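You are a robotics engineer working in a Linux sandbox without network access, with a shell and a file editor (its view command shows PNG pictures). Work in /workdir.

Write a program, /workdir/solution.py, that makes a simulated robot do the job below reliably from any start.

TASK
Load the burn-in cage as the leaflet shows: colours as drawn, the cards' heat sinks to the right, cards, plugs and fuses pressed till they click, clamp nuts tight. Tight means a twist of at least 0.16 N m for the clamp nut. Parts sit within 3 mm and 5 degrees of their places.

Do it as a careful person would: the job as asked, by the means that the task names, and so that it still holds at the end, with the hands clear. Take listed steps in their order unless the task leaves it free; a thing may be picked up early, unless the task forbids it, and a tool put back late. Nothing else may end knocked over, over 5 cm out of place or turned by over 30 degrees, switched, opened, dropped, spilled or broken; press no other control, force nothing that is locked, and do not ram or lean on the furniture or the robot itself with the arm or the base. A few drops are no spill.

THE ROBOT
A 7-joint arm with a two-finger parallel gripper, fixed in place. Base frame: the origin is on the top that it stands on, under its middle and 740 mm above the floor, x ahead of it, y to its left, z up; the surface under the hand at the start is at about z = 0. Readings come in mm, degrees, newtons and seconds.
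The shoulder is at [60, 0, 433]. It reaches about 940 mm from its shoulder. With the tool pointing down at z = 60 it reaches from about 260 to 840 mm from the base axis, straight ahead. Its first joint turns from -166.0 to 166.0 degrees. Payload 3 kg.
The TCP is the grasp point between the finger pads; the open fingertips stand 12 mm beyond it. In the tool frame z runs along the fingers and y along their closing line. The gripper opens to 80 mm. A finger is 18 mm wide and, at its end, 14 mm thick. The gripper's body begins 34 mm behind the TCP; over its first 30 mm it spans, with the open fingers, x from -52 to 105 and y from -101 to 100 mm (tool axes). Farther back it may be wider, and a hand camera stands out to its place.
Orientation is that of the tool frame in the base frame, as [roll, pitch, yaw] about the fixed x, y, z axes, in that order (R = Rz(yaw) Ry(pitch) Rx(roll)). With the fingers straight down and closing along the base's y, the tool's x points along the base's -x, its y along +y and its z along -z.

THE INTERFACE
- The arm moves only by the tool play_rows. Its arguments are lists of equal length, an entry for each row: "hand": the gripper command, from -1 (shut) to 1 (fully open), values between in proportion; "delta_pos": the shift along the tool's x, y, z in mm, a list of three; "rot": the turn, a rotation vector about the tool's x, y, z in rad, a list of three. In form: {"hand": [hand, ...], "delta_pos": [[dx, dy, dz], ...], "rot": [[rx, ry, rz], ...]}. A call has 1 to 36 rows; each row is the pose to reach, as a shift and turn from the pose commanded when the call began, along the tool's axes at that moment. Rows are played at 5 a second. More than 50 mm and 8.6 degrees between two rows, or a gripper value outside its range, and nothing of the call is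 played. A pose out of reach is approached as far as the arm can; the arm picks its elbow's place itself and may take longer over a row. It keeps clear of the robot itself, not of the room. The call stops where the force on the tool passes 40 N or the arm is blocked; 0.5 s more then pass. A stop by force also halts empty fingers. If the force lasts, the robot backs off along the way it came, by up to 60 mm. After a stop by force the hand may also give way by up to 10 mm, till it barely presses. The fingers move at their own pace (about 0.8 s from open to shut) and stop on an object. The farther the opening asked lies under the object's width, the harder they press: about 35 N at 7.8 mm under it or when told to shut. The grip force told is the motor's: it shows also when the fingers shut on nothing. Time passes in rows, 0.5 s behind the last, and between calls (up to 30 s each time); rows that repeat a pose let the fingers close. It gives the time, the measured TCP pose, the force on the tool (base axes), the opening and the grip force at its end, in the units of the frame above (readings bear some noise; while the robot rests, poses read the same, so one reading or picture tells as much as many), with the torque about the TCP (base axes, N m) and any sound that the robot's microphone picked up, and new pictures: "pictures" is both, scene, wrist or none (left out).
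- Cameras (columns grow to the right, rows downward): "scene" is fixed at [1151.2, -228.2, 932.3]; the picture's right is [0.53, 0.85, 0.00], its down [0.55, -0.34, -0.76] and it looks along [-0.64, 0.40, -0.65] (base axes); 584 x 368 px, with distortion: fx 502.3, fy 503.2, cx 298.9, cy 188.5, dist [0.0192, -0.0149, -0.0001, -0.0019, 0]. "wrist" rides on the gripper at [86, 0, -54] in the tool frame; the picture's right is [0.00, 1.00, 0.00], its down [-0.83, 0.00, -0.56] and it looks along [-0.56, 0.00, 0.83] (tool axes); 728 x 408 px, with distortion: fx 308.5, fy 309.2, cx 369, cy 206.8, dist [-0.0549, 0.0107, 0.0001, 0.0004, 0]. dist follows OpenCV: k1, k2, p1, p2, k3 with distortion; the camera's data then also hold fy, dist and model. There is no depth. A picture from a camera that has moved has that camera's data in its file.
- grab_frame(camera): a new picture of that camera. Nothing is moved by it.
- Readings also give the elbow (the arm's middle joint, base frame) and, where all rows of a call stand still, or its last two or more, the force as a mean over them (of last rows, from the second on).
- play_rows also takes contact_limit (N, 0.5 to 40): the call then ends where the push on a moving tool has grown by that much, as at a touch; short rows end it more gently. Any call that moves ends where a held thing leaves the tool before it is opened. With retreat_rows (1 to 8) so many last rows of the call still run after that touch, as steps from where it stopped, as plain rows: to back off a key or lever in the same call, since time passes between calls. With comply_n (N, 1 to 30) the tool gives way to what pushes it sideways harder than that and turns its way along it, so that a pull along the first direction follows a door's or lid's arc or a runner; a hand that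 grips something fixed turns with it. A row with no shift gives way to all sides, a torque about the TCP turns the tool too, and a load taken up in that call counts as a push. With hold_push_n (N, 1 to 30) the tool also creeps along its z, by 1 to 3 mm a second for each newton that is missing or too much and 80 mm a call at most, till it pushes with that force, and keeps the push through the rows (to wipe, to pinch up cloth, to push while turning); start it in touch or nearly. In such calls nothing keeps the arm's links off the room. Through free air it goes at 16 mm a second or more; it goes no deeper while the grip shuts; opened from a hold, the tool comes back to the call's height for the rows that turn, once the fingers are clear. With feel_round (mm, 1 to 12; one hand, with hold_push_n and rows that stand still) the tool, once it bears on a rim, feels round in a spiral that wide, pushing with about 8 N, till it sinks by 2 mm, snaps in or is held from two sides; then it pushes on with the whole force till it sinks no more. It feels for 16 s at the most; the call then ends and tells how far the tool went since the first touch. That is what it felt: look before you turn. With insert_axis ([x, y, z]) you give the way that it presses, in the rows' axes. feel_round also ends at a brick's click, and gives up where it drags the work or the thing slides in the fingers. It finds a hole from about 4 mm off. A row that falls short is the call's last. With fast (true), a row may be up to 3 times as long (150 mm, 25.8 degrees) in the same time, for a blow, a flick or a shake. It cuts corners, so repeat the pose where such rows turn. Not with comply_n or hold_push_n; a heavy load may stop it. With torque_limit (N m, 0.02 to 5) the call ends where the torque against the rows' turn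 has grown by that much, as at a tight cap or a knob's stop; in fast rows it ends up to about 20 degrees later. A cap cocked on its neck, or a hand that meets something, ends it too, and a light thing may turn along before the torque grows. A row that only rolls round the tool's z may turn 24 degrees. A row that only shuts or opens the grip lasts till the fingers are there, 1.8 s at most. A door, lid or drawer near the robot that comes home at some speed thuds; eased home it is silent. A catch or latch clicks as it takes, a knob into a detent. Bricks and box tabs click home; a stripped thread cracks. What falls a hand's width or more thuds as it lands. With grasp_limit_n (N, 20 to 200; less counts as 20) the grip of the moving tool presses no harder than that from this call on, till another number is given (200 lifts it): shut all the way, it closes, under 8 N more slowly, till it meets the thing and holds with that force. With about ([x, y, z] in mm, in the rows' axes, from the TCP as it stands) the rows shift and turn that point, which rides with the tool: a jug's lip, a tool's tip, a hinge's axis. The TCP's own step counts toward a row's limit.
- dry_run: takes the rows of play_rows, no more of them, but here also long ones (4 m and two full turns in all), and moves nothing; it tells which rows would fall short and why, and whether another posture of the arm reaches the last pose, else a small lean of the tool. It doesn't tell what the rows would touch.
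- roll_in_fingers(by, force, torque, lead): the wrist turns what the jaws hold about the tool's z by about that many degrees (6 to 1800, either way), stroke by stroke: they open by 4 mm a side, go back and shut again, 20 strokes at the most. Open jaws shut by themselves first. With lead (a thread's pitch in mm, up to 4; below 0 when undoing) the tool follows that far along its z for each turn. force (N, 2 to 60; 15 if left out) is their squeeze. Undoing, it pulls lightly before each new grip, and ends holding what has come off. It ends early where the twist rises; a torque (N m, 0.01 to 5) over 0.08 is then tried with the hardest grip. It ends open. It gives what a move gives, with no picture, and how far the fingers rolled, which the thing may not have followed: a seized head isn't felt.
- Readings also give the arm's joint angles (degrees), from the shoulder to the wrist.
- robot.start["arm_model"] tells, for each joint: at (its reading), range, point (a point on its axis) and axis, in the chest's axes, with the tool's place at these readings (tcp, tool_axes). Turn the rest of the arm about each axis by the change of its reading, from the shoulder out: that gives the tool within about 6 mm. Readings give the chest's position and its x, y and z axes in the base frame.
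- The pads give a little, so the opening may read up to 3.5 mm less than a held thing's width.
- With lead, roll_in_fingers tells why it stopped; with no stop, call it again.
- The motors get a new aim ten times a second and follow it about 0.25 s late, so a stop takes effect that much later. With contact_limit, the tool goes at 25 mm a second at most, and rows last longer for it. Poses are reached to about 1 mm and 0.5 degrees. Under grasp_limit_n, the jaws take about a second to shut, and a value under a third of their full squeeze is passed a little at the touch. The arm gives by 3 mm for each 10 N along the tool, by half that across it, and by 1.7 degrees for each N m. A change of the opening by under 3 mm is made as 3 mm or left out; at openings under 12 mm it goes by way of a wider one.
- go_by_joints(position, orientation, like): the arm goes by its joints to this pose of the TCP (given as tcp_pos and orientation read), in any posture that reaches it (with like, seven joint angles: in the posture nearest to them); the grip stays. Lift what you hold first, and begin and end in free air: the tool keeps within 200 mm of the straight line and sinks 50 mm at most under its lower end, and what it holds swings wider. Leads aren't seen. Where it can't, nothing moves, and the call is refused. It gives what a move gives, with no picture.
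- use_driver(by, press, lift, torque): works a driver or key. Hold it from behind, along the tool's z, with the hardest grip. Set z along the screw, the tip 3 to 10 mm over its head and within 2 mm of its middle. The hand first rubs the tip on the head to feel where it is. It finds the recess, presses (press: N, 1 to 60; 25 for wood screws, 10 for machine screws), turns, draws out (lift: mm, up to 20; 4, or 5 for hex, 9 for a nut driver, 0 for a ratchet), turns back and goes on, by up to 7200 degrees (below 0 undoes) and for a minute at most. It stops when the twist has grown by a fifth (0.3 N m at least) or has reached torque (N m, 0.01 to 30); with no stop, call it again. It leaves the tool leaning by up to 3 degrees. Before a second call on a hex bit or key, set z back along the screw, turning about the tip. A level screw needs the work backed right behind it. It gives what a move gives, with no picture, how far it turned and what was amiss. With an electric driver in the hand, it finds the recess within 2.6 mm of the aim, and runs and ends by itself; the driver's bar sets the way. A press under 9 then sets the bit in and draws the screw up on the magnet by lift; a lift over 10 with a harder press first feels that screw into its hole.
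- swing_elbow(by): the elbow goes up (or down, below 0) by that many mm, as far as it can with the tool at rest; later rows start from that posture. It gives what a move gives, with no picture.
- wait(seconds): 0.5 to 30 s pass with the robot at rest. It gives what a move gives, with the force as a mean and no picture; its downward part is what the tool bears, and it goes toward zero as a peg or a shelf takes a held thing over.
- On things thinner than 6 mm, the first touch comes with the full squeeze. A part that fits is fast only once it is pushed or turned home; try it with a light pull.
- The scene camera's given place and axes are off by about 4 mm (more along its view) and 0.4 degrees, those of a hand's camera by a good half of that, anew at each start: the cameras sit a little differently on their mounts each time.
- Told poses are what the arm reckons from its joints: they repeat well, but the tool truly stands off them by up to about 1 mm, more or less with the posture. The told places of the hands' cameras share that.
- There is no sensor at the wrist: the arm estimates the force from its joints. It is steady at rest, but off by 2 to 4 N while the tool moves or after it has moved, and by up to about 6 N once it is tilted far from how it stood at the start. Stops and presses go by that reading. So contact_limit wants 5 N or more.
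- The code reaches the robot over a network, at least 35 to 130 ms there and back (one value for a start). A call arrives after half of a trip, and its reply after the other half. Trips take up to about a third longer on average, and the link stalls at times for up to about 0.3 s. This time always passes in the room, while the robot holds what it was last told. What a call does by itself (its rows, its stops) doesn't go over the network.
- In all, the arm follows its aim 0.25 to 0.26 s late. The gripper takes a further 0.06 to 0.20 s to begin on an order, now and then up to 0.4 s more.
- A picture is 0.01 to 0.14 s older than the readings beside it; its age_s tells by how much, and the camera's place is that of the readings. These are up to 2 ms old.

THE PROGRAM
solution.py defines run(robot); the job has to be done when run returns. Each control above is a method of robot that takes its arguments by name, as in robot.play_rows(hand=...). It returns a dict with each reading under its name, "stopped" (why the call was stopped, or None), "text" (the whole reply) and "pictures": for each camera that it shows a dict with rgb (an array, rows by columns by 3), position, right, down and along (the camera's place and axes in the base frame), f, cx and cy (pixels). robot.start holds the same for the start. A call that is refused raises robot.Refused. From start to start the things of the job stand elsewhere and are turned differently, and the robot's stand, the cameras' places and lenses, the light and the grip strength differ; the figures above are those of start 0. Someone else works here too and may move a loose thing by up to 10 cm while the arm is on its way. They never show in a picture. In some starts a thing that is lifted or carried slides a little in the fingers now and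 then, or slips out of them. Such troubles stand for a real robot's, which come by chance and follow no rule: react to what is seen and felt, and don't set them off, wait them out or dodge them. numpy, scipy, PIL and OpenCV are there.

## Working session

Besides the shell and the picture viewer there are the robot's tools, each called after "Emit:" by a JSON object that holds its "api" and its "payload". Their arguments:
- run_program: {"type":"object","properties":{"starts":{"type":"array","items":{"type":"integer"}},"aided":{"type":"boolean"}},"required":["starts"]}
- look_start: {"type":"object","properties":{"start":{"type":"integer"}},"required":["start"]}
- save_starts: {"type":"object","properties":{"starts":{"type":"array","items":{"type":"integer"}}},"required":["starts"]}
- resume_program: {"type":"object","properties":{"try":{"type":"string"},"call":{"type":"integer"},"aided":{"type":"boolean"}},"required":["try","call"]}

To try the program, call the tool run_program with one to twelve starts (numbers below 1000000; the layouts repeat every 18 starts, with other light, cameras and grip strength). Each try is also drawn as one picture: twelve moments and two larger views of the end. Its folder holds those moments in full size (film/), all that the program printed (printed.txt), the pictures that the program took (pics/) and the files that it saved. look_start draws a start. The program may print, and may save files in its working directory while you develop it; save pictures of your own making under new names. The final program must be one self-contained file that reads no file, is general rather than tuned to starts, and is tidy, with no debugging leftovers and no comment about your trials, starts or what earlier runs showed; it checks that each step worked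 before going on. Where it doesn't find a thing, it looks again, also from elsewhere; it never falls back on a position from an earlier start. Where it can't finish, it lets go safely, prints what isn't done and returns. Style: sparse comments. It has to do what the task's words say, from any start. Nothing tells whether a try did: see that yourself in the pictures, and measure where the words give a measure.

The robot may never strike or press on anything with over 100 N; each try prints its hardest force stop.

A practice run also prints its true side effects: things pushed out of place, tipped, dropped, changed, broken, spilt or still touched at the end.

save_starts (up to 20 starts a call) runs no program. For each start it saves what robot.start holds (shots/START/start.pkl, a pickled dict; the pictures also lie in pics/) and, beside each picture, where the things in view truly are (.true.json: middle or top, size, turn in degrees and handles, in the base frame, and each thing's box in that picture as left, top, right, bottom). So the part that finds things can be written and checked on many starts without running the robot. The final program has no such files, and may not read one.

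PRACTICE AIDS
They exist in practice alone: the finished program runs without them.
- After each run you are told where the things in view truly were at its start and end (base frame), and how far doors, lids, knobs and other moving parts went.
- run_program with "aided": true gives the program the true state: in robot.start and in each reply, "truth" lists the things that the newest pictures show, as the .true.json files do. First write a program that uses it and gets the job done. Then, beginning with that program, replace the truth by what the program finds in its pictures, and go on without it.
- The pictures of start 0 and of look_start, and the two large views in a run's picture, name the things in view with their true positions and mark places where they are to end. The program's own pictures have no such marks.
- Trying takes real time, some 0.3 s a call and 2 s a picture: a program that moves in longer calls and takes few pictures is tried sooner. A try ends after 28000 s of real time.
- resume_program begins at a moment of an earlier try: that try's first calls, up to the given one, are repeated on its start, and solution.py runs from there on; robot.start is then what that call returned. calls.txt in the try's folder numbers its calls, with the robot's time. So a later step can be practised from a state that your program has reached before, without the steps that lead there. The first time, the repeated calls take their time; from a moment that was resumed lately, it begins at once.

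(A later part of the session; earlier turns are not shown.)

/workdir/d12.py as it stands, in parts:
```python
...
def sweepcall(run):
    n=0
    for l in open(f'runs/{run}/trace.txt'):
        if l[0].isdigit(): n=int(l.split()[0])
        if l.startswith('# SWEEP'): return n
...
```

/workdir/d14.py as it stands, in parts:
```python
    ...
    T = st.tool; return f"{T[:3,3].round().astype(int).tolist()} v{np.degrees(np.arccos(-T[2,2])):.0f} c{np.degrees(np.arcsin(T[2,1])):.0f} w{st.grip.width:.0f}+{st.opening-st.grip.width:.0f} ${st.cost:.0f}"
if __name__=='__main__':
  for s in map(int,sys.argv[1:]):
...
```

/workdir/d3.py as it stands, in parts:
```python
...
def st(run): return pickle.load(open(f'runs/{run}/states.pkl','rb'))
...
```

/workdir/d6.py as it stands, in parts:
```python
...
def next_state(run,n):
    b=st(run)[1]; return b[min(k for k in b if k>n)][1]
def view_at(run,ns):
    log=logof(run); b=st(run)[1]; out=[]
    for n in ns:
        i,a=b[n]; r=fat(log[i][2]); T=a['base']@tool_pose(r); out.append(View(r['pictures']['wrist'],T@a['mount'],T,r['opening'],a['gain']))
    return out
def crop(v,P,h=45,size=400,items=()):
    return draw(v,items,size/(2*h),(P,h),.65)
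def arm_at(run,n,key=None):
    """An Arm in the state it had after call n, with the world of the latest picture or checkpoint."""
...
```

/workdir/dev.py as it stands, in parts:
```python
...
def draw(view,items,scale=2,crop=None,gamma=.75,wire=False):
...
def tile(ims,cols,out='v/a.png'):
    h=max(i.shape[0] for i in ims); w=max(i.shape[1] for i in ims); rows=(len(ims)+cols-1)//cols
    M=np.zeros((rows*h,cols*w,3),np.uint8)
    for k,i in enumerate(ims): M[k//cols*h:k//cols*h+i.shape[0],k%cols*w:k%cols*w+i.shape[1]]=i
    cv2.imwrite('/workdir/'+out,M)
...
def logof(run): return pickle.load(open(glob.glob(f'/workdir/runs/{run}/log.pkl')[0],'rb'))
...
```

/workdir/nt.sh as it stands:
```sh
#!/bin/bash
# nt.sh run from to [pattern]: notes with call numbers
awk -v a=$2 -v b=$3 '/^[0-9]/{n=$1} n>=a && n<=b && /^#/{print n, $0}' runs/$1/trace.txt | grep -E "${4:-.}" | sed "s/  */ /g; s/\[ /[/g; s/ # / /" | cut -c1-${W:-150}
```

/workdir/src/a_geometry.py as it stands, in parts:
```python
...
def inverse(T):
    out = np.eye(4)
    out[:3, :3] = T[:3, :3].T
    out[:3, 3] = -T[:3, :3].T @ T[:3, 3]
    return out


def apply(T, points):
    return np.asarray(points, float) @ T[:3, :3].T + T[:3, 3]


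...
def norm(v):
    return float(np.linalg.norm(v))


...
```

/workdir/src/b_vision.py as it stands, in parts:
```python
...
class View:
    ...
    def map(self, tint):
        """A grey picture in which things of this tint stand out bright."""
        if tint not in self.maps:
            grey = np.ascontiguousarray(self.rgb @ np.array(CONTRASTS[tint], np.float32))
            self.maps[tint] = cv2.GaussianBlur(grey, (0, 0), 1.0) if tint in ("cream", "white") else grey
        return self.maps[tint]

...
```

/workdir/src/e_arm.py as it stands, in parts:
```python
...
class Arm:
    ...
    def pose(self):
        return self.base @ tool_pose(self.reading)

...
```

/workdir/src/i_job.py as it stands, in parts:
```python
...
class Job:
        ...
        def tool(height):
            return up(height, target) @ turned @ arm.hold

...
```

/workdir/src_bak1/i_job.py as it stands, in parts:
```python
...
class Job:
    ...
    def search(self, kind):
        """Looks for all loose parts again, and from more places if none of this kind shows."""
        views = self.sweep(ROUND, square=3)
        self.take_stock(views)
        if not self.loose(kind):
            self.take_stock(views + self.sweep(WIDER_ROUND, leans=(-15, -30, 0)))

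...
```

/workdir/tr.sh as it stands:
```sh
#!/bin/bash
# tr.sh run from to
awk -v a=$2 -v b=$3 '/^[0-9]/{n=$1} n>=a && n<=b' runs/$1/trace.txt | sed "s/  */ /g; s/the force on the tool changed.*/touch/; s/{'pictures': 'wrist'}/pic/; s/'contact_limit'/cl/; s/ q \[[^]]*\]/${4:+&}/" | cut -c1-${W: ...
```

Emit:
{"api": "run_program", "payload": {"starts": [90,91,92,99,101,104], "aided": true}}

```text
start 90: the program ran to its end; ended at 1551 s after 647 calls; force stops 0; side effects: none; picture: runs/015_start90/film.png
truly, at the start (base frame, mm): card guide middle [-3.0, 383.0, 33.0], turned 0.0 degrees; card guide middle [-3.0, 439.0, 33.0], turned 180.0 degrees; hold-down bar middle [515.0, 357.0, 20.0], turned 0.0 degrees; red driver card middle [10.0, 305.0, 50.0], turned 0.0 degrees; red load plug middle [480.0, 215.0, 23.0], turned 0.0 degrees; blue driver card middle [-98.0, 305.0, 50.0], turned 0.0 degrees; blue load plug middle [530.0, 277.0, 23.0], turned 0.0 degrees; yellow driver card middle [46.0, 305.0, 50.0], turned 0.0 degrees; yellow load plug middle [436.0, 236.0, 16.0], turned 0.0 degrees; yellow driver card middle [-62.0, 305.0, 50.0], turned 0.0 degrees; yellow load plug middle [480.0, 277.0, 23.0], turned 0.0 degrees; red driver card middle [82.0, 305.0, 50.0], turned 0.0 degrees; red load plug middle [416.0, 282.0, 16.0], turned 19.0 degrees; blue driver card middle [-26.0, 305.0, 50.0], turned 0.0 degrees; blue load plug middle [495.0, 158.0, 8.0], turned -44.0 degrees; cartridge fuse middle [617.0, 158.0, 5.0], turned 50.0 degrees
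truly, at the end (base frame, mm): card guide middle [255.0, 282.0, 57.0], turned 0.0 degrees; card guide middle [255.0, 366.0, 57.0], turned -180.0 degrees; hold-down bar middle [254.0, 324.0, 119.0], turned 180.0 degrees; red driver card middle [176.0, 324.0, 74.0], turned 0.0 degrees; red load plug middle [175.0, 246.0, 50.0], turned 180.0 degrees; blue driver card middle [337.0, 325.0, 74.0], turned 0.0 degrees; blue load plug middle [207.0, 246.0, 50.0], turned -180.0 degrees; yellow load plug middle [271.0, 246.0, 50.0], turned 0.0 degrees; yellow driver card middle [273.0, 325.0, 74.0], turned 0.0 degrees; yellow load plug middle [239.0, 246.0, 50.0], turned 0.0 degrees; red driver card middle [305.0, 325.0, 74.0], turned 0.0 degrees; red load plug middle [303.0, 247.0, 50.0], turned 0.0 degrees; blue load plug middle [335.0, 247.0, 50.0], turned 0.0 degrees; cartridge fuse middle [301.0, 212.0, 41.0], turned -180.0 degrees; cartridge fuse middle [211.0, 211.0, 41.0], turned 0.0 degrees; clamp nut middle [147.0, 323.0, 130.0], turned 141.0 degrees
! 61 no guide was found within reach
! 153 the blue card did not go in
! 361 the yellow plug was not gripped well
The cage is loaded.
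calls 647 cpu 186

start 91: the program ran to its end; ended at 1074 s after 589 calls; force stops 0; side effects: none; picture: runs/015_start91/film.png
truly, at the start (base frame, mm): card guide middle [97.0, 383.0, 33.0], turned 0.0 degrees; card guide middle [97.0, 439.0, 33.0], turned 180.0 degrees; hold-down bar middle [615.0, 357.0, 20.0], turned 0.0 degrees; red driver card middle [110.0, 305.0, 50.0], turned 0.0 degrees; red load plug middle [585.0, 191.0, 16.0], turned -130.0 degrees; blue driver card middle [2.0, 305.0, 50.0], turned 0.0 degrees; blue load plug middle [643.0, 270.0, 16.0], turned -142.0 degrees; yellow driver card middle [146.0, 305.0, 50.0], turned 0.0 degrees; yellow load plug middle [542.0, 195.0, 16.0], turned 116.0 degrees; yellow driver card middle [38.0, 305.0, 50.0], turned 0.0 degrees; yellow load plug middle [594.0, 319.0, 16.0], turned -91.0 degrees; red driver card middle [182.0, 305.0, 50.0], turned 0.0 degrees; red load plug middle [530.0, 277.0, 23.0], turned 0.0 degrees; blue driver card middle [74.0, 305.0, 50.0], turned 0.0 degrees; blue load plug middle [630.0, 215.0, 23.0], turned 0.0 degrees; cartridge fuse middle [728.0, 186.0, 13.0], turned 132.0 degrees
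truly, at the end (base frame, mm): card guide middle [355.0, 367.0, 57.0], turned 180.0 degrees; card guide middle [355.0, 282.0, 57.0], turned 0.0 degrees; hold-down bar middle [615.0, 357.0, 20.0], turned 0.0 degrees; red driver card middle [405.0, 325.0, 74.0], turned 0.0 degrees; red load plug middle [569.0, 206.0, 23.0], turned 0.0 degrees; blue driver card middle [308.0, 325.0, 74.0], turned 0.0 degrees; blue load plug middle [643.0, 270.0, 16.0], turned -134.0 degrees; yellow driver card middle [372.0, 325.0, 74.0], turned 0.0 degrees; yellow load plug middle [371.0, 247.0, 50.0], turned 1.0 degrees; yellow driver card middle [341.0, 324.0, 74.0], turned 0.0 degrees; yellow load plug middle [339.0, 247.0, 50.0], turned -180.0 degrees; red driver card middle [277.0, 325.0, 74.0], turned 0.0 degrees; red load plug middle [275.0, 247.0, 50.0], turned 0.0 degrees; blue driver card middle [437.0, 325.0, 74.0], turned 0.0 degrees; blue load plug middle [307.0, 247.0, 50.0], turned 0.0 degrees; cartridge fuse middle [728.0, 186.0, 13.0], turned 132.0 degrees
! 119 the yellow card slipped out of the fingers
! 302 the yellow plug is not where it was
! 356 the yellow plug was not gripped well
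! 447 the red plug is not where it was
! 482 the red plug did not click home
! 517 the red plug did not click home
! 552 the red plug did not click home
! 587 the red plug did not click home
Stopped because the red plug did not click home. Not done: red plug, blue plug, fuse, fuse, bar, nut, nut.
calls 589 cpu 198

start 92: the program ran to its end; ended at 1249 s after 613 calls; force stops 0; side effects: none; picture: runs/015_start92/film.png
truly, at the start (base frame, mm): card guide middle [753.0, 267.0, 33.0], turned -180.0 degrees; card guide middle [753.0, 211.0, 33.0], turned 0.0 degrees; hold-down bar middle [235.0, 293.0, 20.0], turned -180.0 degrees; red driver card middle [740.0, 345.0, 50.0], turned -180.0 degrees; red load plug middle [270.0, 435.0, 23.0], turned -180.0 degrees; blue driver card middle [848.0, 345.0, 50.0], turned -180.0 degrees; blue load plug middle [219.0, 327.0, 16.0], turned 160.0 degrees; yellow driver card middle [704.0, 345.0, 50.0], turned -180.0 degrees; yellow load plug middle [306.0, 486.0, 13.0], turned 90.0 degrees; yellow driver card middle [812.0, 345.0, 50.0], turned -180.0 degrees; yellow load plug middle [251.0, 350.0, 16.0], turned 169.0 degrees; red driver card middle [668.0, 345.0, 50.0], turned -180.0 degrees; red load plug middle [316.0, 330.0, 16.0], turned 116.0 degrees; blue driver card middle [776.0, 345.0, 50.0], turned -180.0 degrees; blue load plug middle [226.0, 456.0, 16.0], turned 52.0 degrees; cartridge fuse middle [85.0, 449.0, 5.0], turned 87.0 degrees
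truly, at the end (base frame, mm): card guide middle [496.0, 284.0, 57.0], turned 0.0 degrees; card guide middle [496.0, 369.0, 57.0], turned -180.0 degrees; red driver card middle [447.0, 327.0, 74.0], turned 180.0 degrees; red load plug middle [575.0, 403.0, 50.0], turned 180.0 degrees; blue driver card middle [414.0, 327.0, 74.0], turned 180.0 degrees; blue load plug middle [219.0, 327.0, 16.0], turned 155.0 degrees; yellow driver card middle [511.0, 327.0, 74.0], turned 180.0 degrees; yellow load plug middle [479.0, 403.0, 50.0], turned 0.0 degrees; yellow driver card middle [479.0, 327.0, 74.0], turned 180.0 degrees; yellow load plug middle [511.0, 403.0, 50.0], turned -180.0 degrees; red driver card middle [574.0, 327.0, 74.0], turned -180.0 degrees; red load plug middle [285.0, 435.0, 23.0], turned 90.0 degrees; blue driver card middle [543.0, 327.0, 74.0], turned 180.0 degrees; blue load plug middle [543.0, 403.0, 50.0], turned 180.0 degrees; cartridge fuse middle [85.0, 449.0, 5.0], turned 87.0 degrees; cartridge fuse middle [85.0, 392.0, 5.0], turned 178.0 degrees
! 197 the blue card did not go in
! 389 the yellow plug was not gripped well
! 483 the red plug is not where it was
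! 515 the red plug did not click home
! 547 the red plug did not click home
! 579 the red plug did not click home
! 611 the red plug did not click home
Stopped because the red plug did not click home. Not done: red plug, blue plug, fuse, fuse, bar, nut, nut.
calls 613 cpu 189

start 99: the program ran to its end; ended at 1372 s after 580 calls; force stops 0; side effects: none; picture: runs/015_start99/film.png
truly, at the start (base frame, mm): card guide middle [721.0, -344.0, 33.0], turned 135.0 degrees; card guide middle [682.0, -383.0, 33.0], turned -45.0 degrees; hold-down bar middle [373.0, 41.0, 20.0], turned 135.0 degrees; red driver card middle [767.0, -280.0, 50.0], turned 135.0 degrees; red load plug middle [487.0, 97.0, 16.0], turned 96.0 degrees; blue driver card middle [844.0, -356.0, 50.0], turned 135.0 degrees; blue load plug middle [419.0, 108.0, 23.0], turned 135.0 degrees; yellow driver card middle [742.0, -254.0, 50.0], turned 135.0 degrees; yellow load plug middle [523.0, 70.0, 16.0], turned 69.0 degrees; yellow driver card middle [818.0, -331.0, 50.0], turned 135.0 degrees; yellow load plug middle [455.0, 73.0, 23.0], turned 135.0 degrees; red driver card middle [717.0, -229.0, 50.0], turned 135.0 degrees; red load plug middle [490.0, 37.0, 23.0], turned 135.0 degrees; blue driver card middle [793.0, -305.0, 50.0], turned 135.0 degrees; blue load plug middle [465.0, 175.0, 16.0], turned -48.0 degrees; cartridge fuse middle [413.0, 245.0, 13.0], turned 49.0 degrees
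truly, at the end (base frame, mm): card guide middle [552.0, -150.0, 57.0], turned -45.0 degrees; card guide middle [611.0, -90.0, 57.0], turned 135.0 degrees; hold-down bar middle [581.0, -121.0, 119.0], turned -45.0 degrees; red driver card middle [547.0, -85.0, 74.0], turned 135.0 degrees; red load plug middle [601.0, -31.0, 50.0], turned 135.0 degrees; blue driver card middle [524.0, -62.0, 74.0], turned 135.0 degrees; blue load plug middle [669.0, -99.0, 50.0], turned 135.0 degrees; yellow driver card middle [592.0, -130.0, 74.0], turned 135.0 degrees; yellow load plug middle [624.0, -54.0, 50.0], turned 135.0 degrees; yellow driver card middle [570.0, -107.0, 74.0], turned 135.0 degrees; yellow load plug middle [647.0, -77.0, 50.0], turned 135.0 degrees; red driver card middle [637.0, -175.0, 74.0], turned 135.0 degrees; red load plug middle [692.0, -122.0, 50.0], turned 134.0 degrees; blue driver card middle [615.0, -153.0, 74.0], turned 135.0 degrees; blue load plug middle [579.0, -9.0, 50.0], turned -45.0 degrees; cartridge fuse middle [629.0, -9.0, 41.0], turned 135.0 degrees
! 237 the red plug did not click home
! 349 the yellow plug is not where it was
The cage is loaded.
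calls 580 cpu 134

start 101: the program ran to its end; ended at 1579 s after 717 calls; force stops 1, the hardest at 40 N; side effects: none; picture: runs/015_start101/film.png
truly, at the start (base frame, mm): card guide middle [269.0, 273.0, 33.0], turned -45.0 degrees; card guide middle [308.0, 313.0, 33.0], turned 135.0 degrees; hold-down bar middle [617.0, -112.0, 20.0], turned -45.0 degrees; red driver card middle [222.0, 209.0, 50.0], turned -45.0 degrees; red load plug middle [438.0, -212.0, 12.0], turned -135.0 degrees; blue driver card middle [146.0, 285.0, 50.0], turned -45.0 degrees; blue load plug middle [571.0, -179.0, 23.0], turned -45.0 degrees; yellow driver card middle [248.0, 183.0, 50.0], turned -45.0 degrees; yellow load plug middle [445.0, -151.0, 16.0], turned -8.0 degrees; yellow driver card middle [172.0, 260.0, 50.0], turned -45.0 degrees; yellow load plug middle [535.0, -143.0, 23.0], turned -45.0 degrees; red driver card middle [273.0, 158.0, 50.0], turned -45.0 degrees; red load plug middle [501.0, -76.0, 16.0], turned -87.0 degrees; blue driver card middle [197.0, 234.0, 50.0], turned -45.0 degrees; blue load plug middle [489.0, -265.0, 8.0], turned -56.0 degrees; cartridge fuse middle [646.0, -304.0, 5.0], turned 7.0 degrees
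truly, at the end (base frame, mm): card guide middle [439.0, 79.0, 57.0], turned 135.0 degrees; card guide middle [380.0, 19.0, 57.0], turned -45.0 degrees; hold-down bar middle [409.0, 49.0, 119.0], turned 135.0 degrees; red driver card middle [354.0, 105.0, 74.0], turned -45.0 degrees; red load plug middle [298.0, 51.0, 50.0], turned -45.0 degrees; blue driver card middle [377.0, 83.0, 74.0], turned -45.0 degrees; blue load plug middle [321.0, 28.0, 50.0], turned 135.0 degrees; yellow driver card middle [422.0, 36.0, 74.0], turned -45.0 degrees; yellow load plug middle [366.0, -17.0, 50.0], turned -44.0 degrees; yellow driver card middle [400.0, 60.0, 74.0], turned -45.0 degrees; yellow load plug middle [343.0, 6.0, 50.0], turned 135.0 degrees; red driver card middle [444.0, 14.0, 74.0], turned -45.0 degrees; red load plug middle [389.0, -40.0, 50.0], turned 135.0 degrees; blue driver card middle [467.0, -9.0, 74.0], turned -45.0 degrees; blue load plug middle [411.0, -62.0, 50.0], turned -45.0 degrees; cartridge fuse middle [299.0, 1.0, 41.0], turned -45.0 degrees
! 53 the guide slipped out of the fingers
! 320 the yellow plug is not where it was
! 407 the yellow plug is not where it was
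! 526 the blue plug is not where it was
! 597 a move was refused
The cage is loaded.
calls 717 cpu 184

start 104: the program ran to its end; ended at 38 s after 22 calls; force stops 0; side effects: none; picture: runs/015_start104/film.png
truly, at the start (base frame, mm): card guide middle [703.0, 217.0, 33.0], turned -180.0 degrees; card guide middle [703.0, 161.0, 33.0], turned 0.0 degrees; hold-down bar middle [185.0, 243.0, 20.0], turned -180.0 degrees; red driver card middle [690.0, 295.0, 50.0], turned -180.0 degrees; red load plug middle [193.0, 381.0, 16.0], turned 63.0 degrees; blue driver card middle [798.0, 295.0, 50.0], turned -180.0 degrees; blue load plug middle [170.0, 323.0, 23.0], turned -180.0 degrees; yellow driver card middle [654.0, 295.0, 50.0], turned -180.0 degrees; yellow load plug middle [291.0, 372.0, 16.0], turned 77.0 degrees; yellow driver card middle [762.0, 295.0, 50.0], turned -180.0 degrees; yellow load plug middle [210.0, 300.0, 16.0], turned -166.0 degrees; red driver card middle [618.0, 295.0, 50.0], turned -180.0 degrees; red load plug middle [270.0, 323.0, 23.0], turned -180.0 degrees; blue driver card middle [726.0, 295.0, 50.0], turned -180.0 degrees; blue load plug middle [174.0, 433.0, 13.0], turned 90.0 degrees; cartridge fuse middle [143.0, 362.0, 13.0], turned 93.0 degrees
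truly, at the end (base frame, mm): card guide middle [703.0, 217.0, 33.0], turned -180.0 degrees; card guide middle [703.0, 161.0, 33.0], turned 0.0 degrees; hold-down bar middle [185.0, 243.0, 20.0], turned -180.0 degrees; red driver card middle [690.0, 295.0, 50.0], turned -180.0 degrees; red load plug middle [193.0, 381.0, 16.0], turned 63.0 degrees; blue driver card middle [798.0, 295.0, 50.0], turned -180.0 degrees; blue load plug middle [170.0, 323.0, 23.0], turned -180.0 degrees; yellow driver card middle [654.0, 295.0, 50.0], turned -180.0 degrees; yellow load plug middle [291.0, 372.0, 16.0], turned 77.0 degrees; yellow driver card middle [762.0, 295.0, 50.0], turned -180.0 degrees; yellow load plug middle [210.0, 300.0, 16.0], turned -166.0 degrees; red driver card middle [618.0, 295.0, 50.0], turned -180.0 degrees; red load plug middle [270.0, 323.0, 23.0], turned -180.0 degrees; blue driver card middle [726.0, 295.0, 50.0], turned -180.0 degrees; blue load plug middle [174.0, 433.0, 13.0], turned 90.0 degrees; cartridge fuse middle [143.0, 362.0, 13.0], turned 93.0 degrees
Stopped because the hand's camera could not be calibrated. Not done: all steps.
calls 22 cpu 7
```

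```bash
cd /workdir && ./tr.sh 015_start104 1 22 q | cut -c1-140; echo; ./nt.sh 015_start91 425 490; echo; ./nt.sh 015_start92 465 516
```

```text
2 go_b t4 [ 49.7 -28.4 317.2] F [-1. 2. 1.] o 80.0 q [ 55 -1 -13 138 18 50 59] 
3 play t5 [ 49.2 -28.1 316.8] F [-0. 1. 1.] o 80.0 q [ 54 -1 -13 138 18 50 59] pic 
4 go_b t8 [122.1 103.7 345. ] F [1. 2. 2.] o 80.0 q [ 33 -9 -8 143 18 49 72] 
5 go_b t10 [ 96.1 234.8 369.8] F [-0. 2. 2.] o 80.0 q [ 11 -16 -4 147 18 49 85] 
6 play t11 [ 96.1 234.7 369.7] F [-0. 2. 2.] o 80.0 q [ 11 -16 -4 147 18 49 85] pic 
8 go_b t15 [ 56.2 -0.1 316.8] F [-0. 3. 1.] o 80.0 q [ 30 -2 10 137 12 57 33] 
9 play t16 [ 56.1 0.1 316.8] F [-1. 4. 1.] o 80.0 q [ 30 -2 10 137 12 56 33] pic 
10 go_b t18 [ 70.2 -25.9 269.5] F [-1. 3. 3.] o 80.0 q [ 35 20 5 114 0 66 6] 
11 go_b t20 [-12. -26.3 192.1] F [-2. 2. 4.] o 80.0 q [ 40 42 -2 90 -12 75 -21] 
12 play t21 [-12. -26.3 192.1] F [-2. 2. 4.] o 80.0 q [ 40 42 -2 90 -12 75 -21] pic 
13 go_b t24 [-69.6 32.3 217.9] F [-0. 2. 1.] o 80.0 q [ 26 29 1 112 -1 39 -127] 
14 play t25 [-69.6 32.4 217.9] F [-0. 2. 1.] o 80.0 q [ 26 29 1 112 -1 39 -127] pic 
15 go_b t28 [-36.7 33. 200.1] F [0. 1. 1.] o 80.0 q [ 27 28 -1 115 24 42 -38] 
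16 go_b t31 [-12.5 26.2 191.7] F [ 0. -0. 0.] o 80.0 q [ 24 28 0 119 46 44 52] 
17 play t32 [-12.4 26.2 191.7] F [ 0. -0. 0.] o 80.0 q [ 24 28 0 119 46 44 52] pic 
18 go_b t33 [ 28.7 57.8 178.6] F [-0. 1. 2.] o 80.0 q [ 31 22 -1 133 20 26 34] 
19 go_b t34 [ 85.4 39.8 187.3] F [0. 2. 1.] o 80.0 q [ 35 15 -1 146 -9 8 18] 
20 play t35 [ 85.3 39.8 187.2] F [0. 2. 2.] o 80.0 q [ 35 15 -1 146 -9 8 18] pic 
21 play t37 [ 85.9 39.4 207.4] F [-1. 1. 1.] o 80.0 q [ 34 12 0 147 -8 11 17] 
22 play t38 [ 85.8 39.4 207.3] F [-1. 1. 2.] o 80.0 q [ 34 12 0 147 -8 11 17] 

426 sits yellow plug [0.17 -0.37 0.4 ] [0.51 -0.19 0.32] 0.85
426 CHECKPOINT 426 step 12
426 move red plug 28 [219, -103, 25] yaw-144 lean27/0 w24+10 c2.3 [216, -80, 39] yaw-180 lean-53/0 w24+10 c4.2
429 sight red plug [229.92 -95.41 16.02] [0.61 0.02] 0.84
430 sight red plug [229.87 -95.43 16.08] [0.08 0.1 ] 0.92
438 hold red plug [-1.78 1.78] 3.4 0.98
440 set down [0.34 -0.42 -1.46]
442 CHECKPOINT 442 step 12
442 move red plug 7 [210, -79, 42] yaw-90 lean-8/0 w16+10 c0.1 [48, -42, 70] yaw90 lean-8/0 w16+3 c6.6
446 sight red plug [210.02 -80.38 23. ] [0.32 0.27] 0.45
447 sight red plug [209.43 -80.43 23.01] [0.59 0.56] 0.35
447 TROUBLE the red plug is not where it was
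453 sits red plug [-1.79 0.07 -0.18] [-0.1 0.14 0.17] 0.52
475 stock 19 rp[48,-40,50]1.00 bp[288,-17,16]0.74 ff[373,-100,13]0.78 ff[413,-60,5]0.72 bb[260,71,20]0.92 nn[167,121,15]0.89 nn[261,199,10]0.61
475 CHECKPOINT 475 step 12
475 press way [48, -40, 77] yaw-90 lean0/0 w0+0 c2.8
481 press 10 -15.0 0
482 TROUBLE the red plug did not click home
488 sits red plug [-1.69 0.32 1.38] [-0.05 0.17 0.27] 0.53

465 CHECKPOINT 465 step 12
465 move red plug 27 [217, -77, 25] yaw-60 lean27/0 w24+10 c1.9 [210, -71, 39] yaw90 lean-53/0 w24+10 c4.2
469 sight red plug [210.28 -65.06 16. ] [0.28 1.5 ] 0.95
470 sight red plug [210.32 -65.04 15.95] [0.07 0.07] 0.93
476 hold red plug [-0.94 1.22] 7.0 1.0
478 set down [0.03 -0.6 -0.73]
480 CHECKPOINT 480 step 12
480 move red plug 6 [208, -66, 42] yaw-0 lean-8/0 w16+10 c0.1 [48, -42, 70] yaw90 lean-8/0 w16+3 c6.2
483 sight red plug [210.4 -65.6 23. ] [0.38 0.4 ] 0.35
483 TROUBLE the red plug is not where it was
489 sits red plug [1.37 -0.15 0.05] [-0.22 0.66 0.03] 0.58
510 stock 19 rp[48,-40,50]1.00 bp[276,37,16]0.76 ff[410,-29,5]0.69 ff[411,-85,5]0.67 bb[260,70,20]0.92 nn[209,167,15]0.89 nn[279,111,15]0.89
510 CHECKPOINT 510 step 12
510 press way [48, -40, 77] yaw90 lean0/0 w0+0 c1.9
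514 press 10 -13.3 0
515 TROUBLE the red plug did not click home
```

```bash
cd /workdir && cat > d16.py <<'E'
from d6 import *
run=sys.argv[1]; ns=list(map(int,sys.argv[2:]))
b=st(run)[1]; ns=[n for n in ns if n in b] if ns else sorted(b)
log=logof(run); ims=[]
for n in ns:
    r=fat(log[b[n][0]][2])
    for k,p in r['pictures'].items():
        im=(255*(p['rgb'][...,::-1]/255.)**.8).astype(np.uint8); im=cv2.resize(im,(640,359)); cv2.putText(im,str(n),(5,20),0,.7,(255,255,255),2); ims.append(im)
tile(ims,min(len(ims),2 if len(ims)<=4 else 3))
E
python3 d16.py 015_start104
```

```text
(no output)
```

View /workdir/v/a.png

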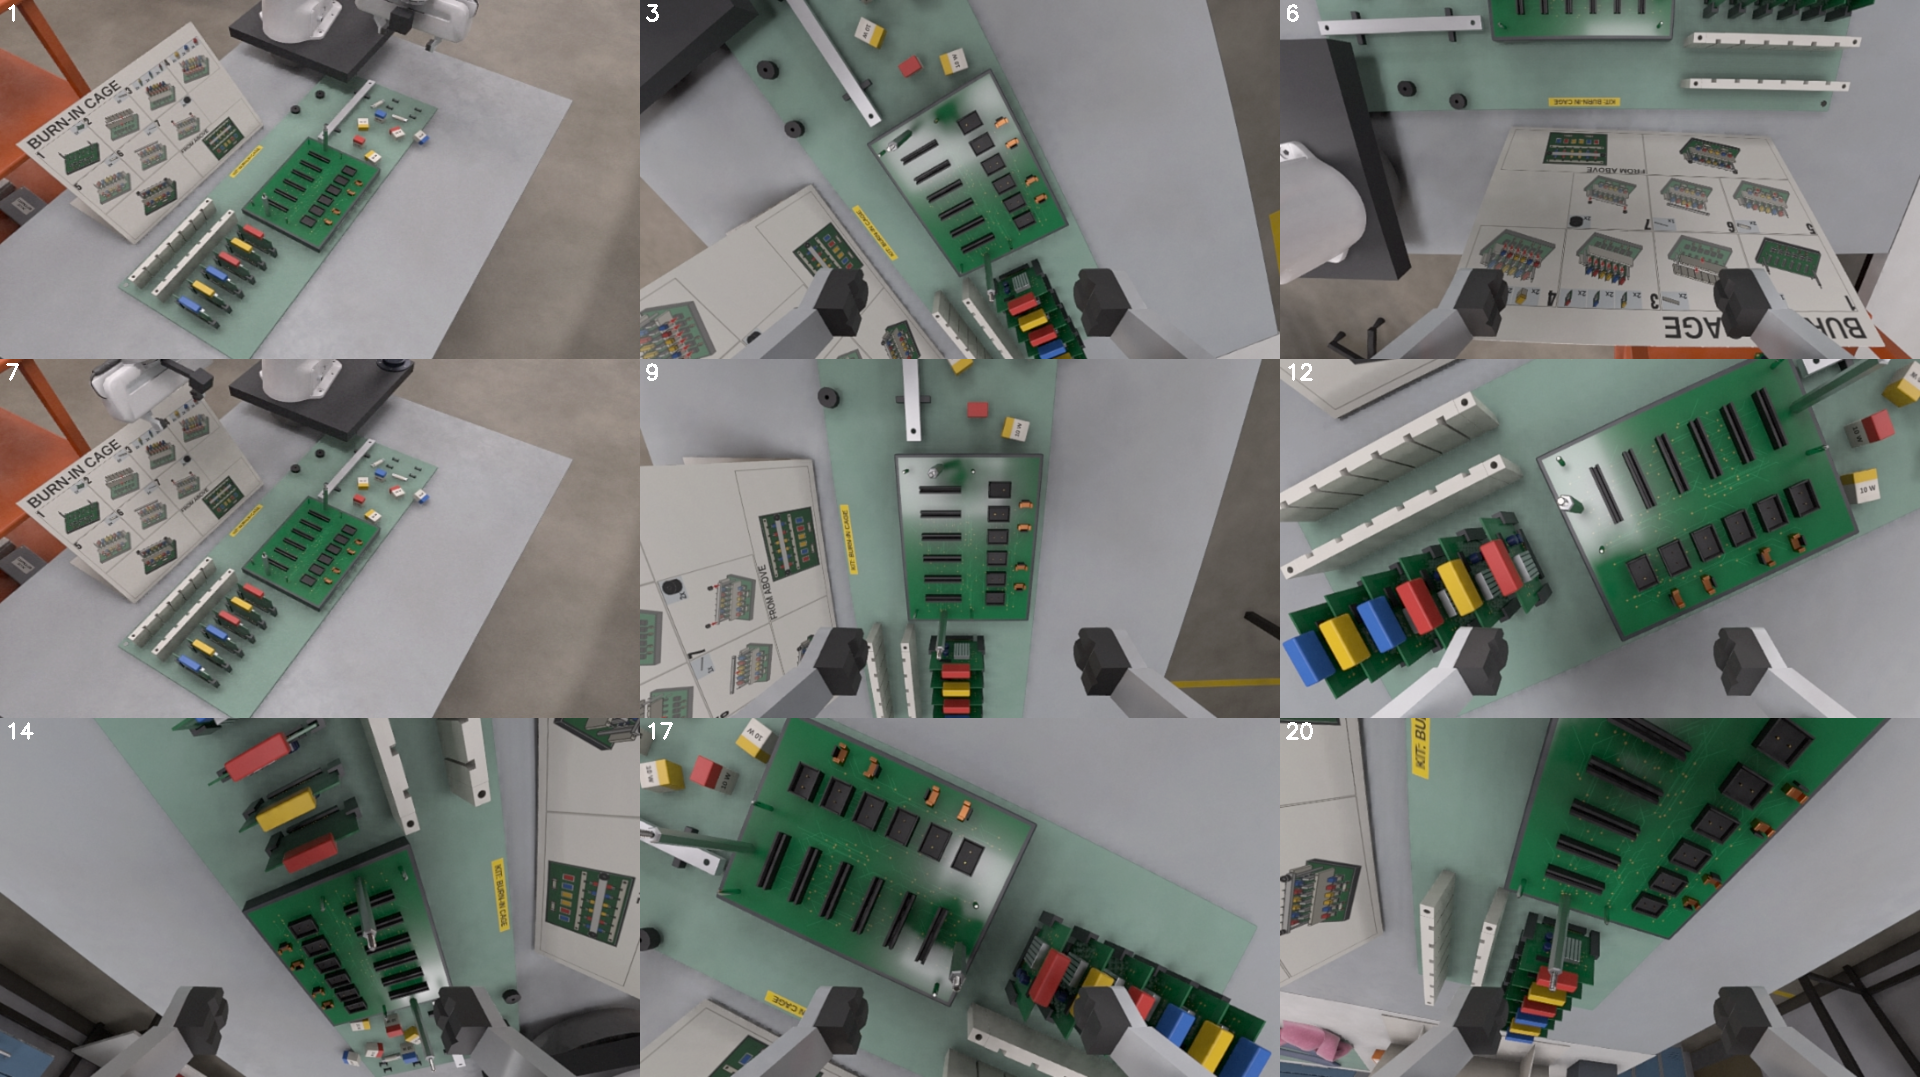

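```bash
cd /workdir && cat > d17.py <<'E'
from d6 import *
import re
def troubles(run,pat):
    n=0; out=[]
    for l in open(f'runs/{run}/trace.txt'):
        if l[0].isdigit(): n=int(l.split()[0])
        elif re.search(pat,l): out.append((n,l.strip()))
    return out
if __name__=='__main__':
  ims=[]
  for run,n in [('015_start91',302),('015_start91',447),('015_start92',483),('015_start99',349),('015_start101',320),('015_start101',407),('015_start101',526)]:
    arm=arm_at(run,n); v=view_at(run,[n])[0]
    p=min([p for p in arm.parts if p.kind.name=='plug' and not p.seated],key=lambda p:norm((p.pose-arm.pose)[:2,3]))
    r=logof(run)[st(run)[1][n][0]][2]; t=min([t for t in r['truth'] if 'plug' in t['name']],key=lambda t:norm(apply(arm.base,t['centre'])-p.pose[:3,3]))
    print(run,n,p.kind.label,p.pose[:3,3],p.pose[2,:3],t['name'],apply(arm.base,t['centre']),t['tilt'])
    im=crop(v,p.pose[:3,3],50,400,[(p.kind.shape,p.pose)]); cv2.putText(im,f'{run[9:]} {n}',(5,20),0,.7,(255,255,255),2); ims.append(im)
  tile(ims,4)
E
python3 d17.py
```

```text
015_start91 302 yellow plug [345.37 160.26  23.  ] [0. 0. 1.] yellow load plug [340.55 163.09  23.  ] 0
015_start91 447 red plug [210.02 -80.38  23.  ] [0. 0. 1.] red load plug [214.66 -80.96  23.  ] 0
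015_start92 483 red plug [210.03 -65.6   23.  ] [0. 0. 1.] red load plug [209.98 -71.51  23.  ] 0
015_start99 349 yellow plug [ 210.04 -144.89   15.  ] [0. 0. 1.] yellow load plug [ 210.36 -150.3    15.  ] 0
015_start101 320 yellow plug [224.85  -9.97  23.08] [ 0. -0.  1.] yellow load plug [258.8   29.89  23.  ] 0
015_start101 407 yellow plug [240.05 -35.2   23.  ] [0. 0. 1.] yellow load plug [243.23 -29.5   23.  ] 0
015_start101 526 blue plug [ 240.44 -145.1    15.  ] [0. 0. 1.] blue load plug [ 246.76 -144.76   15.  ] 0
```

View /workdir/v/a.png

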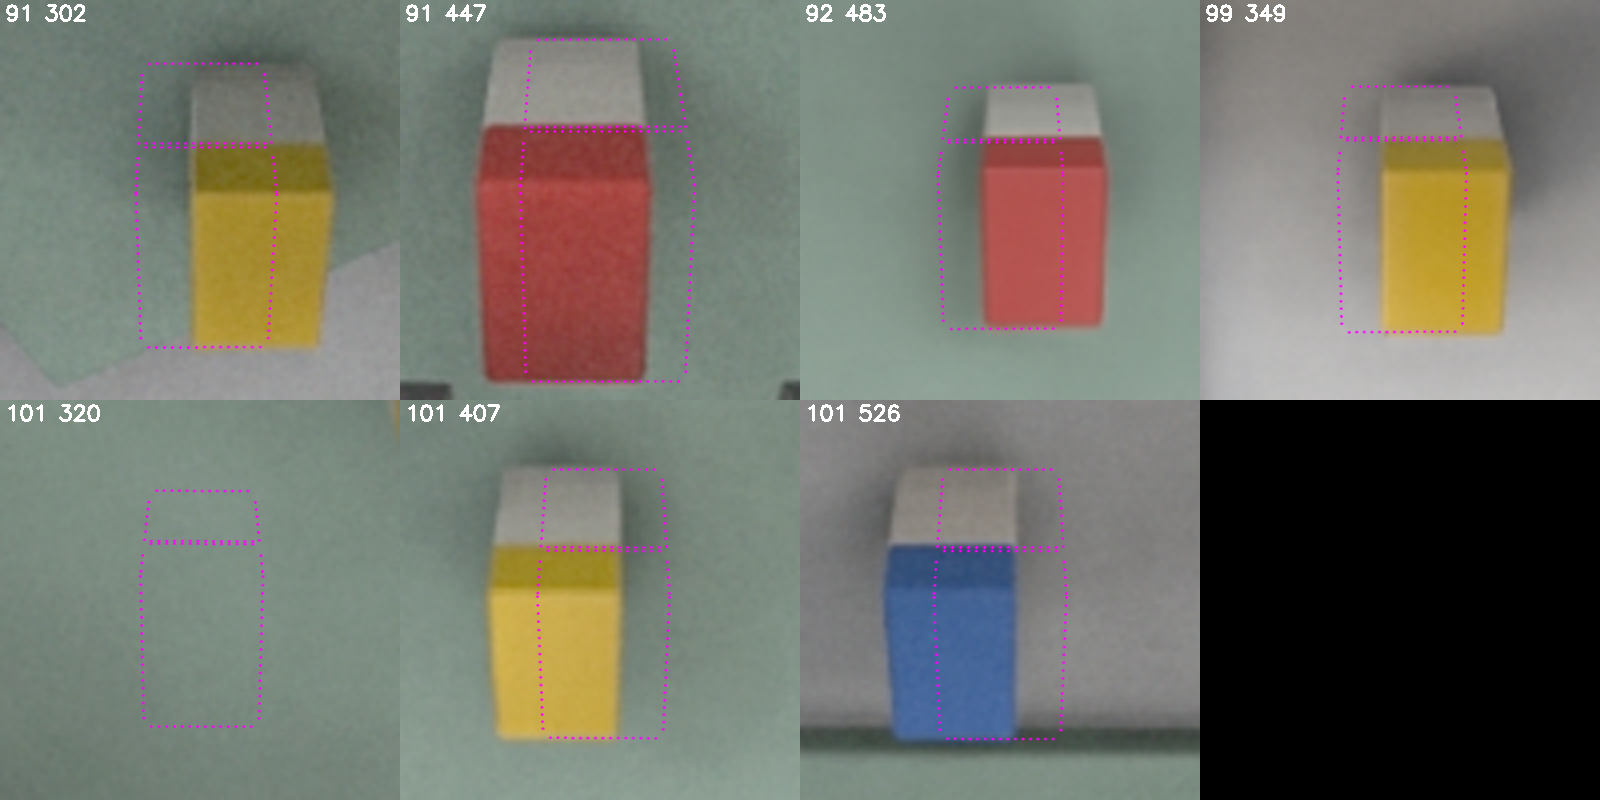

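```bash
cd /workdir && W=170 ./tr.sh 015_start90 136 153 | grep -v "^ T.*xx"; echo; W=170 ./tr.sh 015_start92 181 197 | grep -E "^#|cl"; echo;  ./nt.sh 015_start90 355 361;  W=170 ./tr.sh 015_start90 359 361; ./nt.sh 015_start91 350 356;  W=170 ./tr.sh 015_start91 354 356;./nt.sh 015_start92 383 389;  W=170 ./tr.sh 015_start92 387 389
```

```text
136 play t259 [-48.6 43.3 167.3] F [ 1. 2. -0.] o 10.8 
137 play t260 [-48.9 43.5 158.6] F [ 0. 2. -0.] o 10.8 {cl: 7} stopped in row 5: touch
# set in blue card [-0.05 0.46 34.2 ]
138 play t262 [-49.1 43.7 175.9] F [ 1. 2. -2.] o 10.8 pic 
 T blue driver card [-44.3 32.1 127. ] 1 10
# hold blue card [-0.28 0.16] 2.0 0.63
# board [-0.68 -0.13 -0.1 ] -0.03 0.89
139 play t264 [-48.2 42.8 168.2] F [-0. 2. -1.] o 10.8 
140 play t266 [-48.4 43. 159.6] F [0. 2. 1.] o 10.8 {cl: 7} stopped in row 5: touch
# set in blue card [ 0.44 -0.07 34.89]
141 play t283 [-49.1 43.2 154.8] F [3. 8. 8.] o 10.8 {'hold_push_n': 8, 'feel_round': 2.0, 'insert_axis': [-0.37117098217883904, 0.00020257481147722145, 0.928564516310978
# felt [ 0.47 -0.11 30.12]
142 play t284 [-49.8 40.2 171.6] F [-2. 0. -1.] o 10.9 pic 
 T blue driver card [-47.3 27.1 125. ] 1 12
# hold blue card [-1.8 -1.93] 7.7 0.85
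# board [-0.61 -0.24 0.03] -0.0 0.9
143 play t286 [-49.3 36.7 162.6] F [ 2. -0. -0.] o 10.9 
144 play t288 [-49.2 37. 158.6] F [-0. 0. -1.] o 10.8 {cl: 7} stopped in row 4: touch
# set in blue card [-1.13 -3.31 34.9 ]
145 play t305 [-50.5 38.8 152.6] F [0. 8. 8.] o 10.8 {'hold_push_n': 8, 'feel_round': 3.0, 'insert_axis': [-0.24421810557197576, -0.0005749254787336159, 0.969720158794035
# felt [-2.17 -1.36 28.89]
146 play t306 [-49.6 34.9 170.5] F [ 1. -0. -2.] o 10.8 pic 
 T blue driver card [-48.3 23.1 125. ] 0 13
# hold blue card [-0.05 -2.78] 11.8 0.89
# board [-0.73 -0.45 -0.15] -0.12 0.81
147 play t308 [-49.2 33.1 160.3] F [-0. 2. 1.] o 10.8 
148 play t309 [-49. 33.4 159.8] F [-0. 1. -1.] o 10.8 {cl: 7} stopped in row 3: touch
# set in blue card [-1.07 -5.28 38.82]
149 play t327 [-46.4 30.5 156.8] F [2. 8. 8.] o 10.8 {'hold_push_n': 8, 'feel_round': 4.0, 'insert_axis': [-0.04041112138961168, -0.007247825980035214, 0.9991568496920777
# felt [ 2.2 -7.85 35.8 ]
150 play t328 [-49.9 34.2 167.6] F [ 0. 1. -1.] o 10.8 pic 
 T blue driver card [-49.3 27.1 121. ] 0 9
# hold blue card [-0.57 0.24] 7.2 0.72
# board [-0.63 -0.81 -0.21] -0.07 0.76
151 play t331 [-49.6 32.8 160.3] F [2. 2. 5.] o 10.8 
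152 play t332 [-49.7 32.7 160.2] F [1. 0. 2.] o 10.8 {cl: 7} stopped in row 1: touch
# set in blue card [-1.8 -3.74 39.08]
153 play t349 [-52.6 38.2 157.3] F [-1. 0. 5.] o 10.8 {'hold_push_n': 8, 'feel_round': 5.0, 'insert_axis': [0.08588414672269469, 0.00629943758598126, 0.9962852154016012]}
# felt [-4.6 1.38 36.18]
# TROUBLE the blue card did not go in

181 play t346 [ 86.8 37. 159. ] F [2. 4. 3.] o 38.9 {cl: 7} stopped in row 3: touch
# set in blue card [-0.38 -0.09 39.67]
# hold blue card [-0.54 0.45] 0.1 1.0
# board [ 0.22 0.09 -0.17] 0.03 0.84
184 play t350 [ 87. 37.1 158.8] F [1. 3. 2.] o 38.9 {cl: 7} stopped in row 4: touch
# set in blue card [-0.49 -0.12 38.59]
# felt [-0.97 0.56 35.9 ]
# hold blue card [-1.24 1.03] -5.2 1.0
# board [-0.07 -0.04 -0.19] 0.02 0.84
188 play t372 [ 87.9 37.4 155.5] F [2. 3. 1.] o 38.9 {cl: 7} stopped in row 4: touch
# set in blue card [ 0.82 0.2 34.18]
# felt [ 2.5 -0.08 32.13]
# hold blue card [ 0.26 -0.53] 0.1 1.0
# board [ 0.08 0.07 -0.12] -0.01 0.81
192 play t393 [ 87.4 37.2 156.2] F [1. 4. 3.] o 38.9 {cl: 7} stopped in row 4: touch
# set in blue card [ 0.64 0.08 35.29]
# felt [ 0.81 -4.73 33.13]
# hold blue card [ 0.55 -0.57] 0.2 1.0
# board [-0.17 -0.11 -0.22] 0.04 0.8
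196 play t415 [ 86.3 37.1 155.1] F [2. 4. 2.] o 38.9 {cl: 7} stopped in row 5: touch
# set in blue card [-0.81 0.23 35.16]
# felt [ 7.28 2.78 31.14]
# TROUBLE the blue card did not go in

357 sight yellow plug [181.04 -50.8 16.03] [1. 0.4] 1.0
358 sight yellow plug [181.04 -50.8 16.03] [0. 0.] 0.44
361 TROUBLE the yellow plug was not gripped well
359 play t739 [180.4 -51. 24.8] F [0. 0. 1.] o 40.2 {cl: 7} 
360 play t740 [180.4 -51. 24.8] F [0. 0. 1.] o 0.0 
361 play t742 [180.4 -51. 24.7] F [0. 0. 1.] o 40.0 
# TROUBLE the yellow plug was not gripped well
352 sight yellow plug [187.1 -91.84 16.02] [0.67 0.02] 1.0
353 sight yellow plug [187.1 -91.84 16.02] [0. 0.] 0.43
356 TROUBLE the yellow plug was not gripped well
354 play t658 [187.6 -91.9 25.1] F [-2. 0. -1.] o 39.9 {cl: 7} 
355 play t660 [187.6 -92. 25. ] F [-2. 0. -1.] o 0.0 
356 play t661 [187.6 -92. 25. ] F [-2. 0. -0.] o 39.9 
# TROUBLE the yellow plug was not gripped well
383 sight yellow plug [187.76 -123.35 12.87] [0.67 6.25] 1.0
383 CHECKPOINT 383 step 11
383 move yellow plug 43 [188, -126, 22] yaw-127 lean11/10 w30+10 c0.6 [210, -80, 25] yaw90 lean0/0 w30+10 c0.0
385 sight yellow plug [188.36 -124.29 12.73] [1.12 0.73] 0.98
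386 sight yellow plug [188.36 -124.33 12.77] [0.06 0.18] 0.47
389 TROUBLE the yellow plug was not gripped well
387 play t815 [ 188.7 -126.3 21.2] F [2. 1. 1.] o 40.3 {cl: 7} stops so far: 2
388 play t817 [ 188.7 -126.3 21.2] F [2. 1. 1.] o 0.0 stops so far: 2
389 play t818 [ 188.7 -126.3 21.1] F [2. 1. 1.] o 39.9 stops so far: 2
# TROUBLE the yellow plug was not gripped well
```

```bash
cd /workdir && W=120 ./tr.sh 015_start90 124 135 | grep -E "^#|^ T|pic"; echo; W=120 ./tr.sh 015_start92 170 196 | grep -E "^# (move|hold|sight)|^ T|pic"; cat > d18.py <<'E'
from d6 import *
ims=[]
for a in sys.argv[1:]:
    run,n=a.split(':'); n=int(n)
    arm=arm_at(run,n); v=view_at(run,[n])[0]; b=st(run)[1]
    nxt=next_state(run,n); items=[]
    if arm.held: items=[(arm.held.kind.shape,v.tool@inverse(nxt['hold']))]
    im=draw(v,items,1.5,(154,0,584,408),.7); cv2.putText(im,a[4:],(5,20),0,.7,(255,255,255),2); ims.append(im)
tile(ims,3)
E
python3 d18.py 015_start90:133 015_start90:135 015_start90:138 015_start92:179 015_start92:182 015_start90:358
```

```text
125 play t238 [-80.8 36.8 174.7] F [ 1. -0. -1.] o 50.1 pic 
 T red driver card [-79.3 37. 74. ] 0 0
# sits red card [-1.12 0.98 -0.06] [-0.03 0.35 -0.35] 0.76
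# CHECKPOINT 125 step 3
# move blue card 3 [-284, 22, 92] yaw-89 lean-22/-0 w12+10 c1.1 [-48, 41, 116] yaw-90 lean-22/0 w12+7 c2.2
127 play t243 [-283.8 21.9 161.8] F [ 1. 2. -1.] o 50.1 pic 
 T blue driver card [-281.3 16.2 50. ] 0 1
# sight blue card [-283.27 16.78 49.99] [0.37 0.92] 0.95
128 play t245 [-283.5 20.8 117.8] F [ 3. 0. -1.] o 22.1 pic 
 T blue driver card [-281.3 16.2 50. ] 0 1
# sight blue card [-283.07 16.62 49.99] [0.25 0.09] 0.95
134 play t254 [-47.8 41.5 209.9] F [ 1. 2. -1.] o 10.8 pic 
 T blue driver card [-42.3 32.1 161. ] 1 7
# hold blue card [-1.86 8.52] -0.2 0.73
# board [-0.89 -0.17 -0.3 ] -0.05 0.89
135 play t257 [-49.3 42.8 175.4] F [-0. 2. 1.] o 10.8 pic 
 T blue driver card [-43.3 34.1 126. ] 1 7
# hold blue card [0.29 0.07] -1.6 0.71
# board [-0.95 -0.37 -0.08] -0.01 0.9

170 play t327 [-347.6 17. 161.5] F [1. 1. 3.] o 50.2 pic 
 T blue driver card [-353.2 17.3 50. ] 0 1
# sight blue card [-354.36 16.54 50.01] [0.47 0.16] 0.81
171 play t328 [-348. 16.7 117.8] F [3. 2. 2.] o 50.2 pic 
 T blue driver card [-353.2 17.3 50. ] 0 1
# sight blue card [-354.83 16.86 50.05] [0.57 0.78] 0.82
178 play t340 [ 86. 37.1 209.6] F [1. 3. 0.] o 38.9 pic 
 T blue driver card [ 80.7 37.2 168. ] 0 0
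# hold blue card [-0.45 0.73] 0.2 0.87
179 play t342 [ 86.1 37. 167. ] F [ 1. -0. 2.] o 38.9 pic 
 T blue driver card [ 81.7 37.2 125. ] 0 1
# hold blue card [-4.95 2.15] -19.8 1.0
182 play t347 [ 86.9 36.7 170.6] F [2. 3. 1.] o 38.9 pic 
 T blue driver card [ 67.7 36.2 133. ] 0 20
# hold blue card [-0.54 0.45] 0.1 1.0
186 play t368 [ 88.1 37.1 168.4] F [4. 3. 0.] o 38.9 pic 
 T blue driver card [ 67.7 37.2 131. ] 0 22
# hold blue card [-1.24 1.03] -5.2 1.0
190 play t390 [ 89. 38.1 169. ] F [5. 3. 1.] o 38.9 pic 
 T blue driver card [ 68.7 38.2 133. ] 1 23
# hold blue card [ 0.26 -0.53] 0.1 1.0
194 play t412 [ 88.9 38.5 169.4] F [ 4. 2. -1.] o 38.9 pic 
 T blue driver card [ 68.7 38.2 134. ] 0 23
# hold blue card [ 0.55 -0.57] 0.2 1.0Traceback (most recent call last):
  File "/workdir/d18.py", line 5, in <module>
    arm=arm_at(run,n); v=view_at(run,[n])[0]; b=st(run)[1]
                         ~~~~~~~^^^^^^^^^
  File "/workdir/d6.py", line 10, in view_at
    i,a=b[n]; r=fat(log[i][2]); T=a['base']@tool_pose(r); out.append(View(r['pictures']['wrist'],T@a['mount'],T,r['opening'],a['gain']))
        ~^^^
KeyError: 133
```

```bash
cd /workdir && python3 d18.py 015_start90:134 015_start90:135 015_start90:142 015_start92:179 015_start92:182 015_start90:358
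```

```text
(no output)
```

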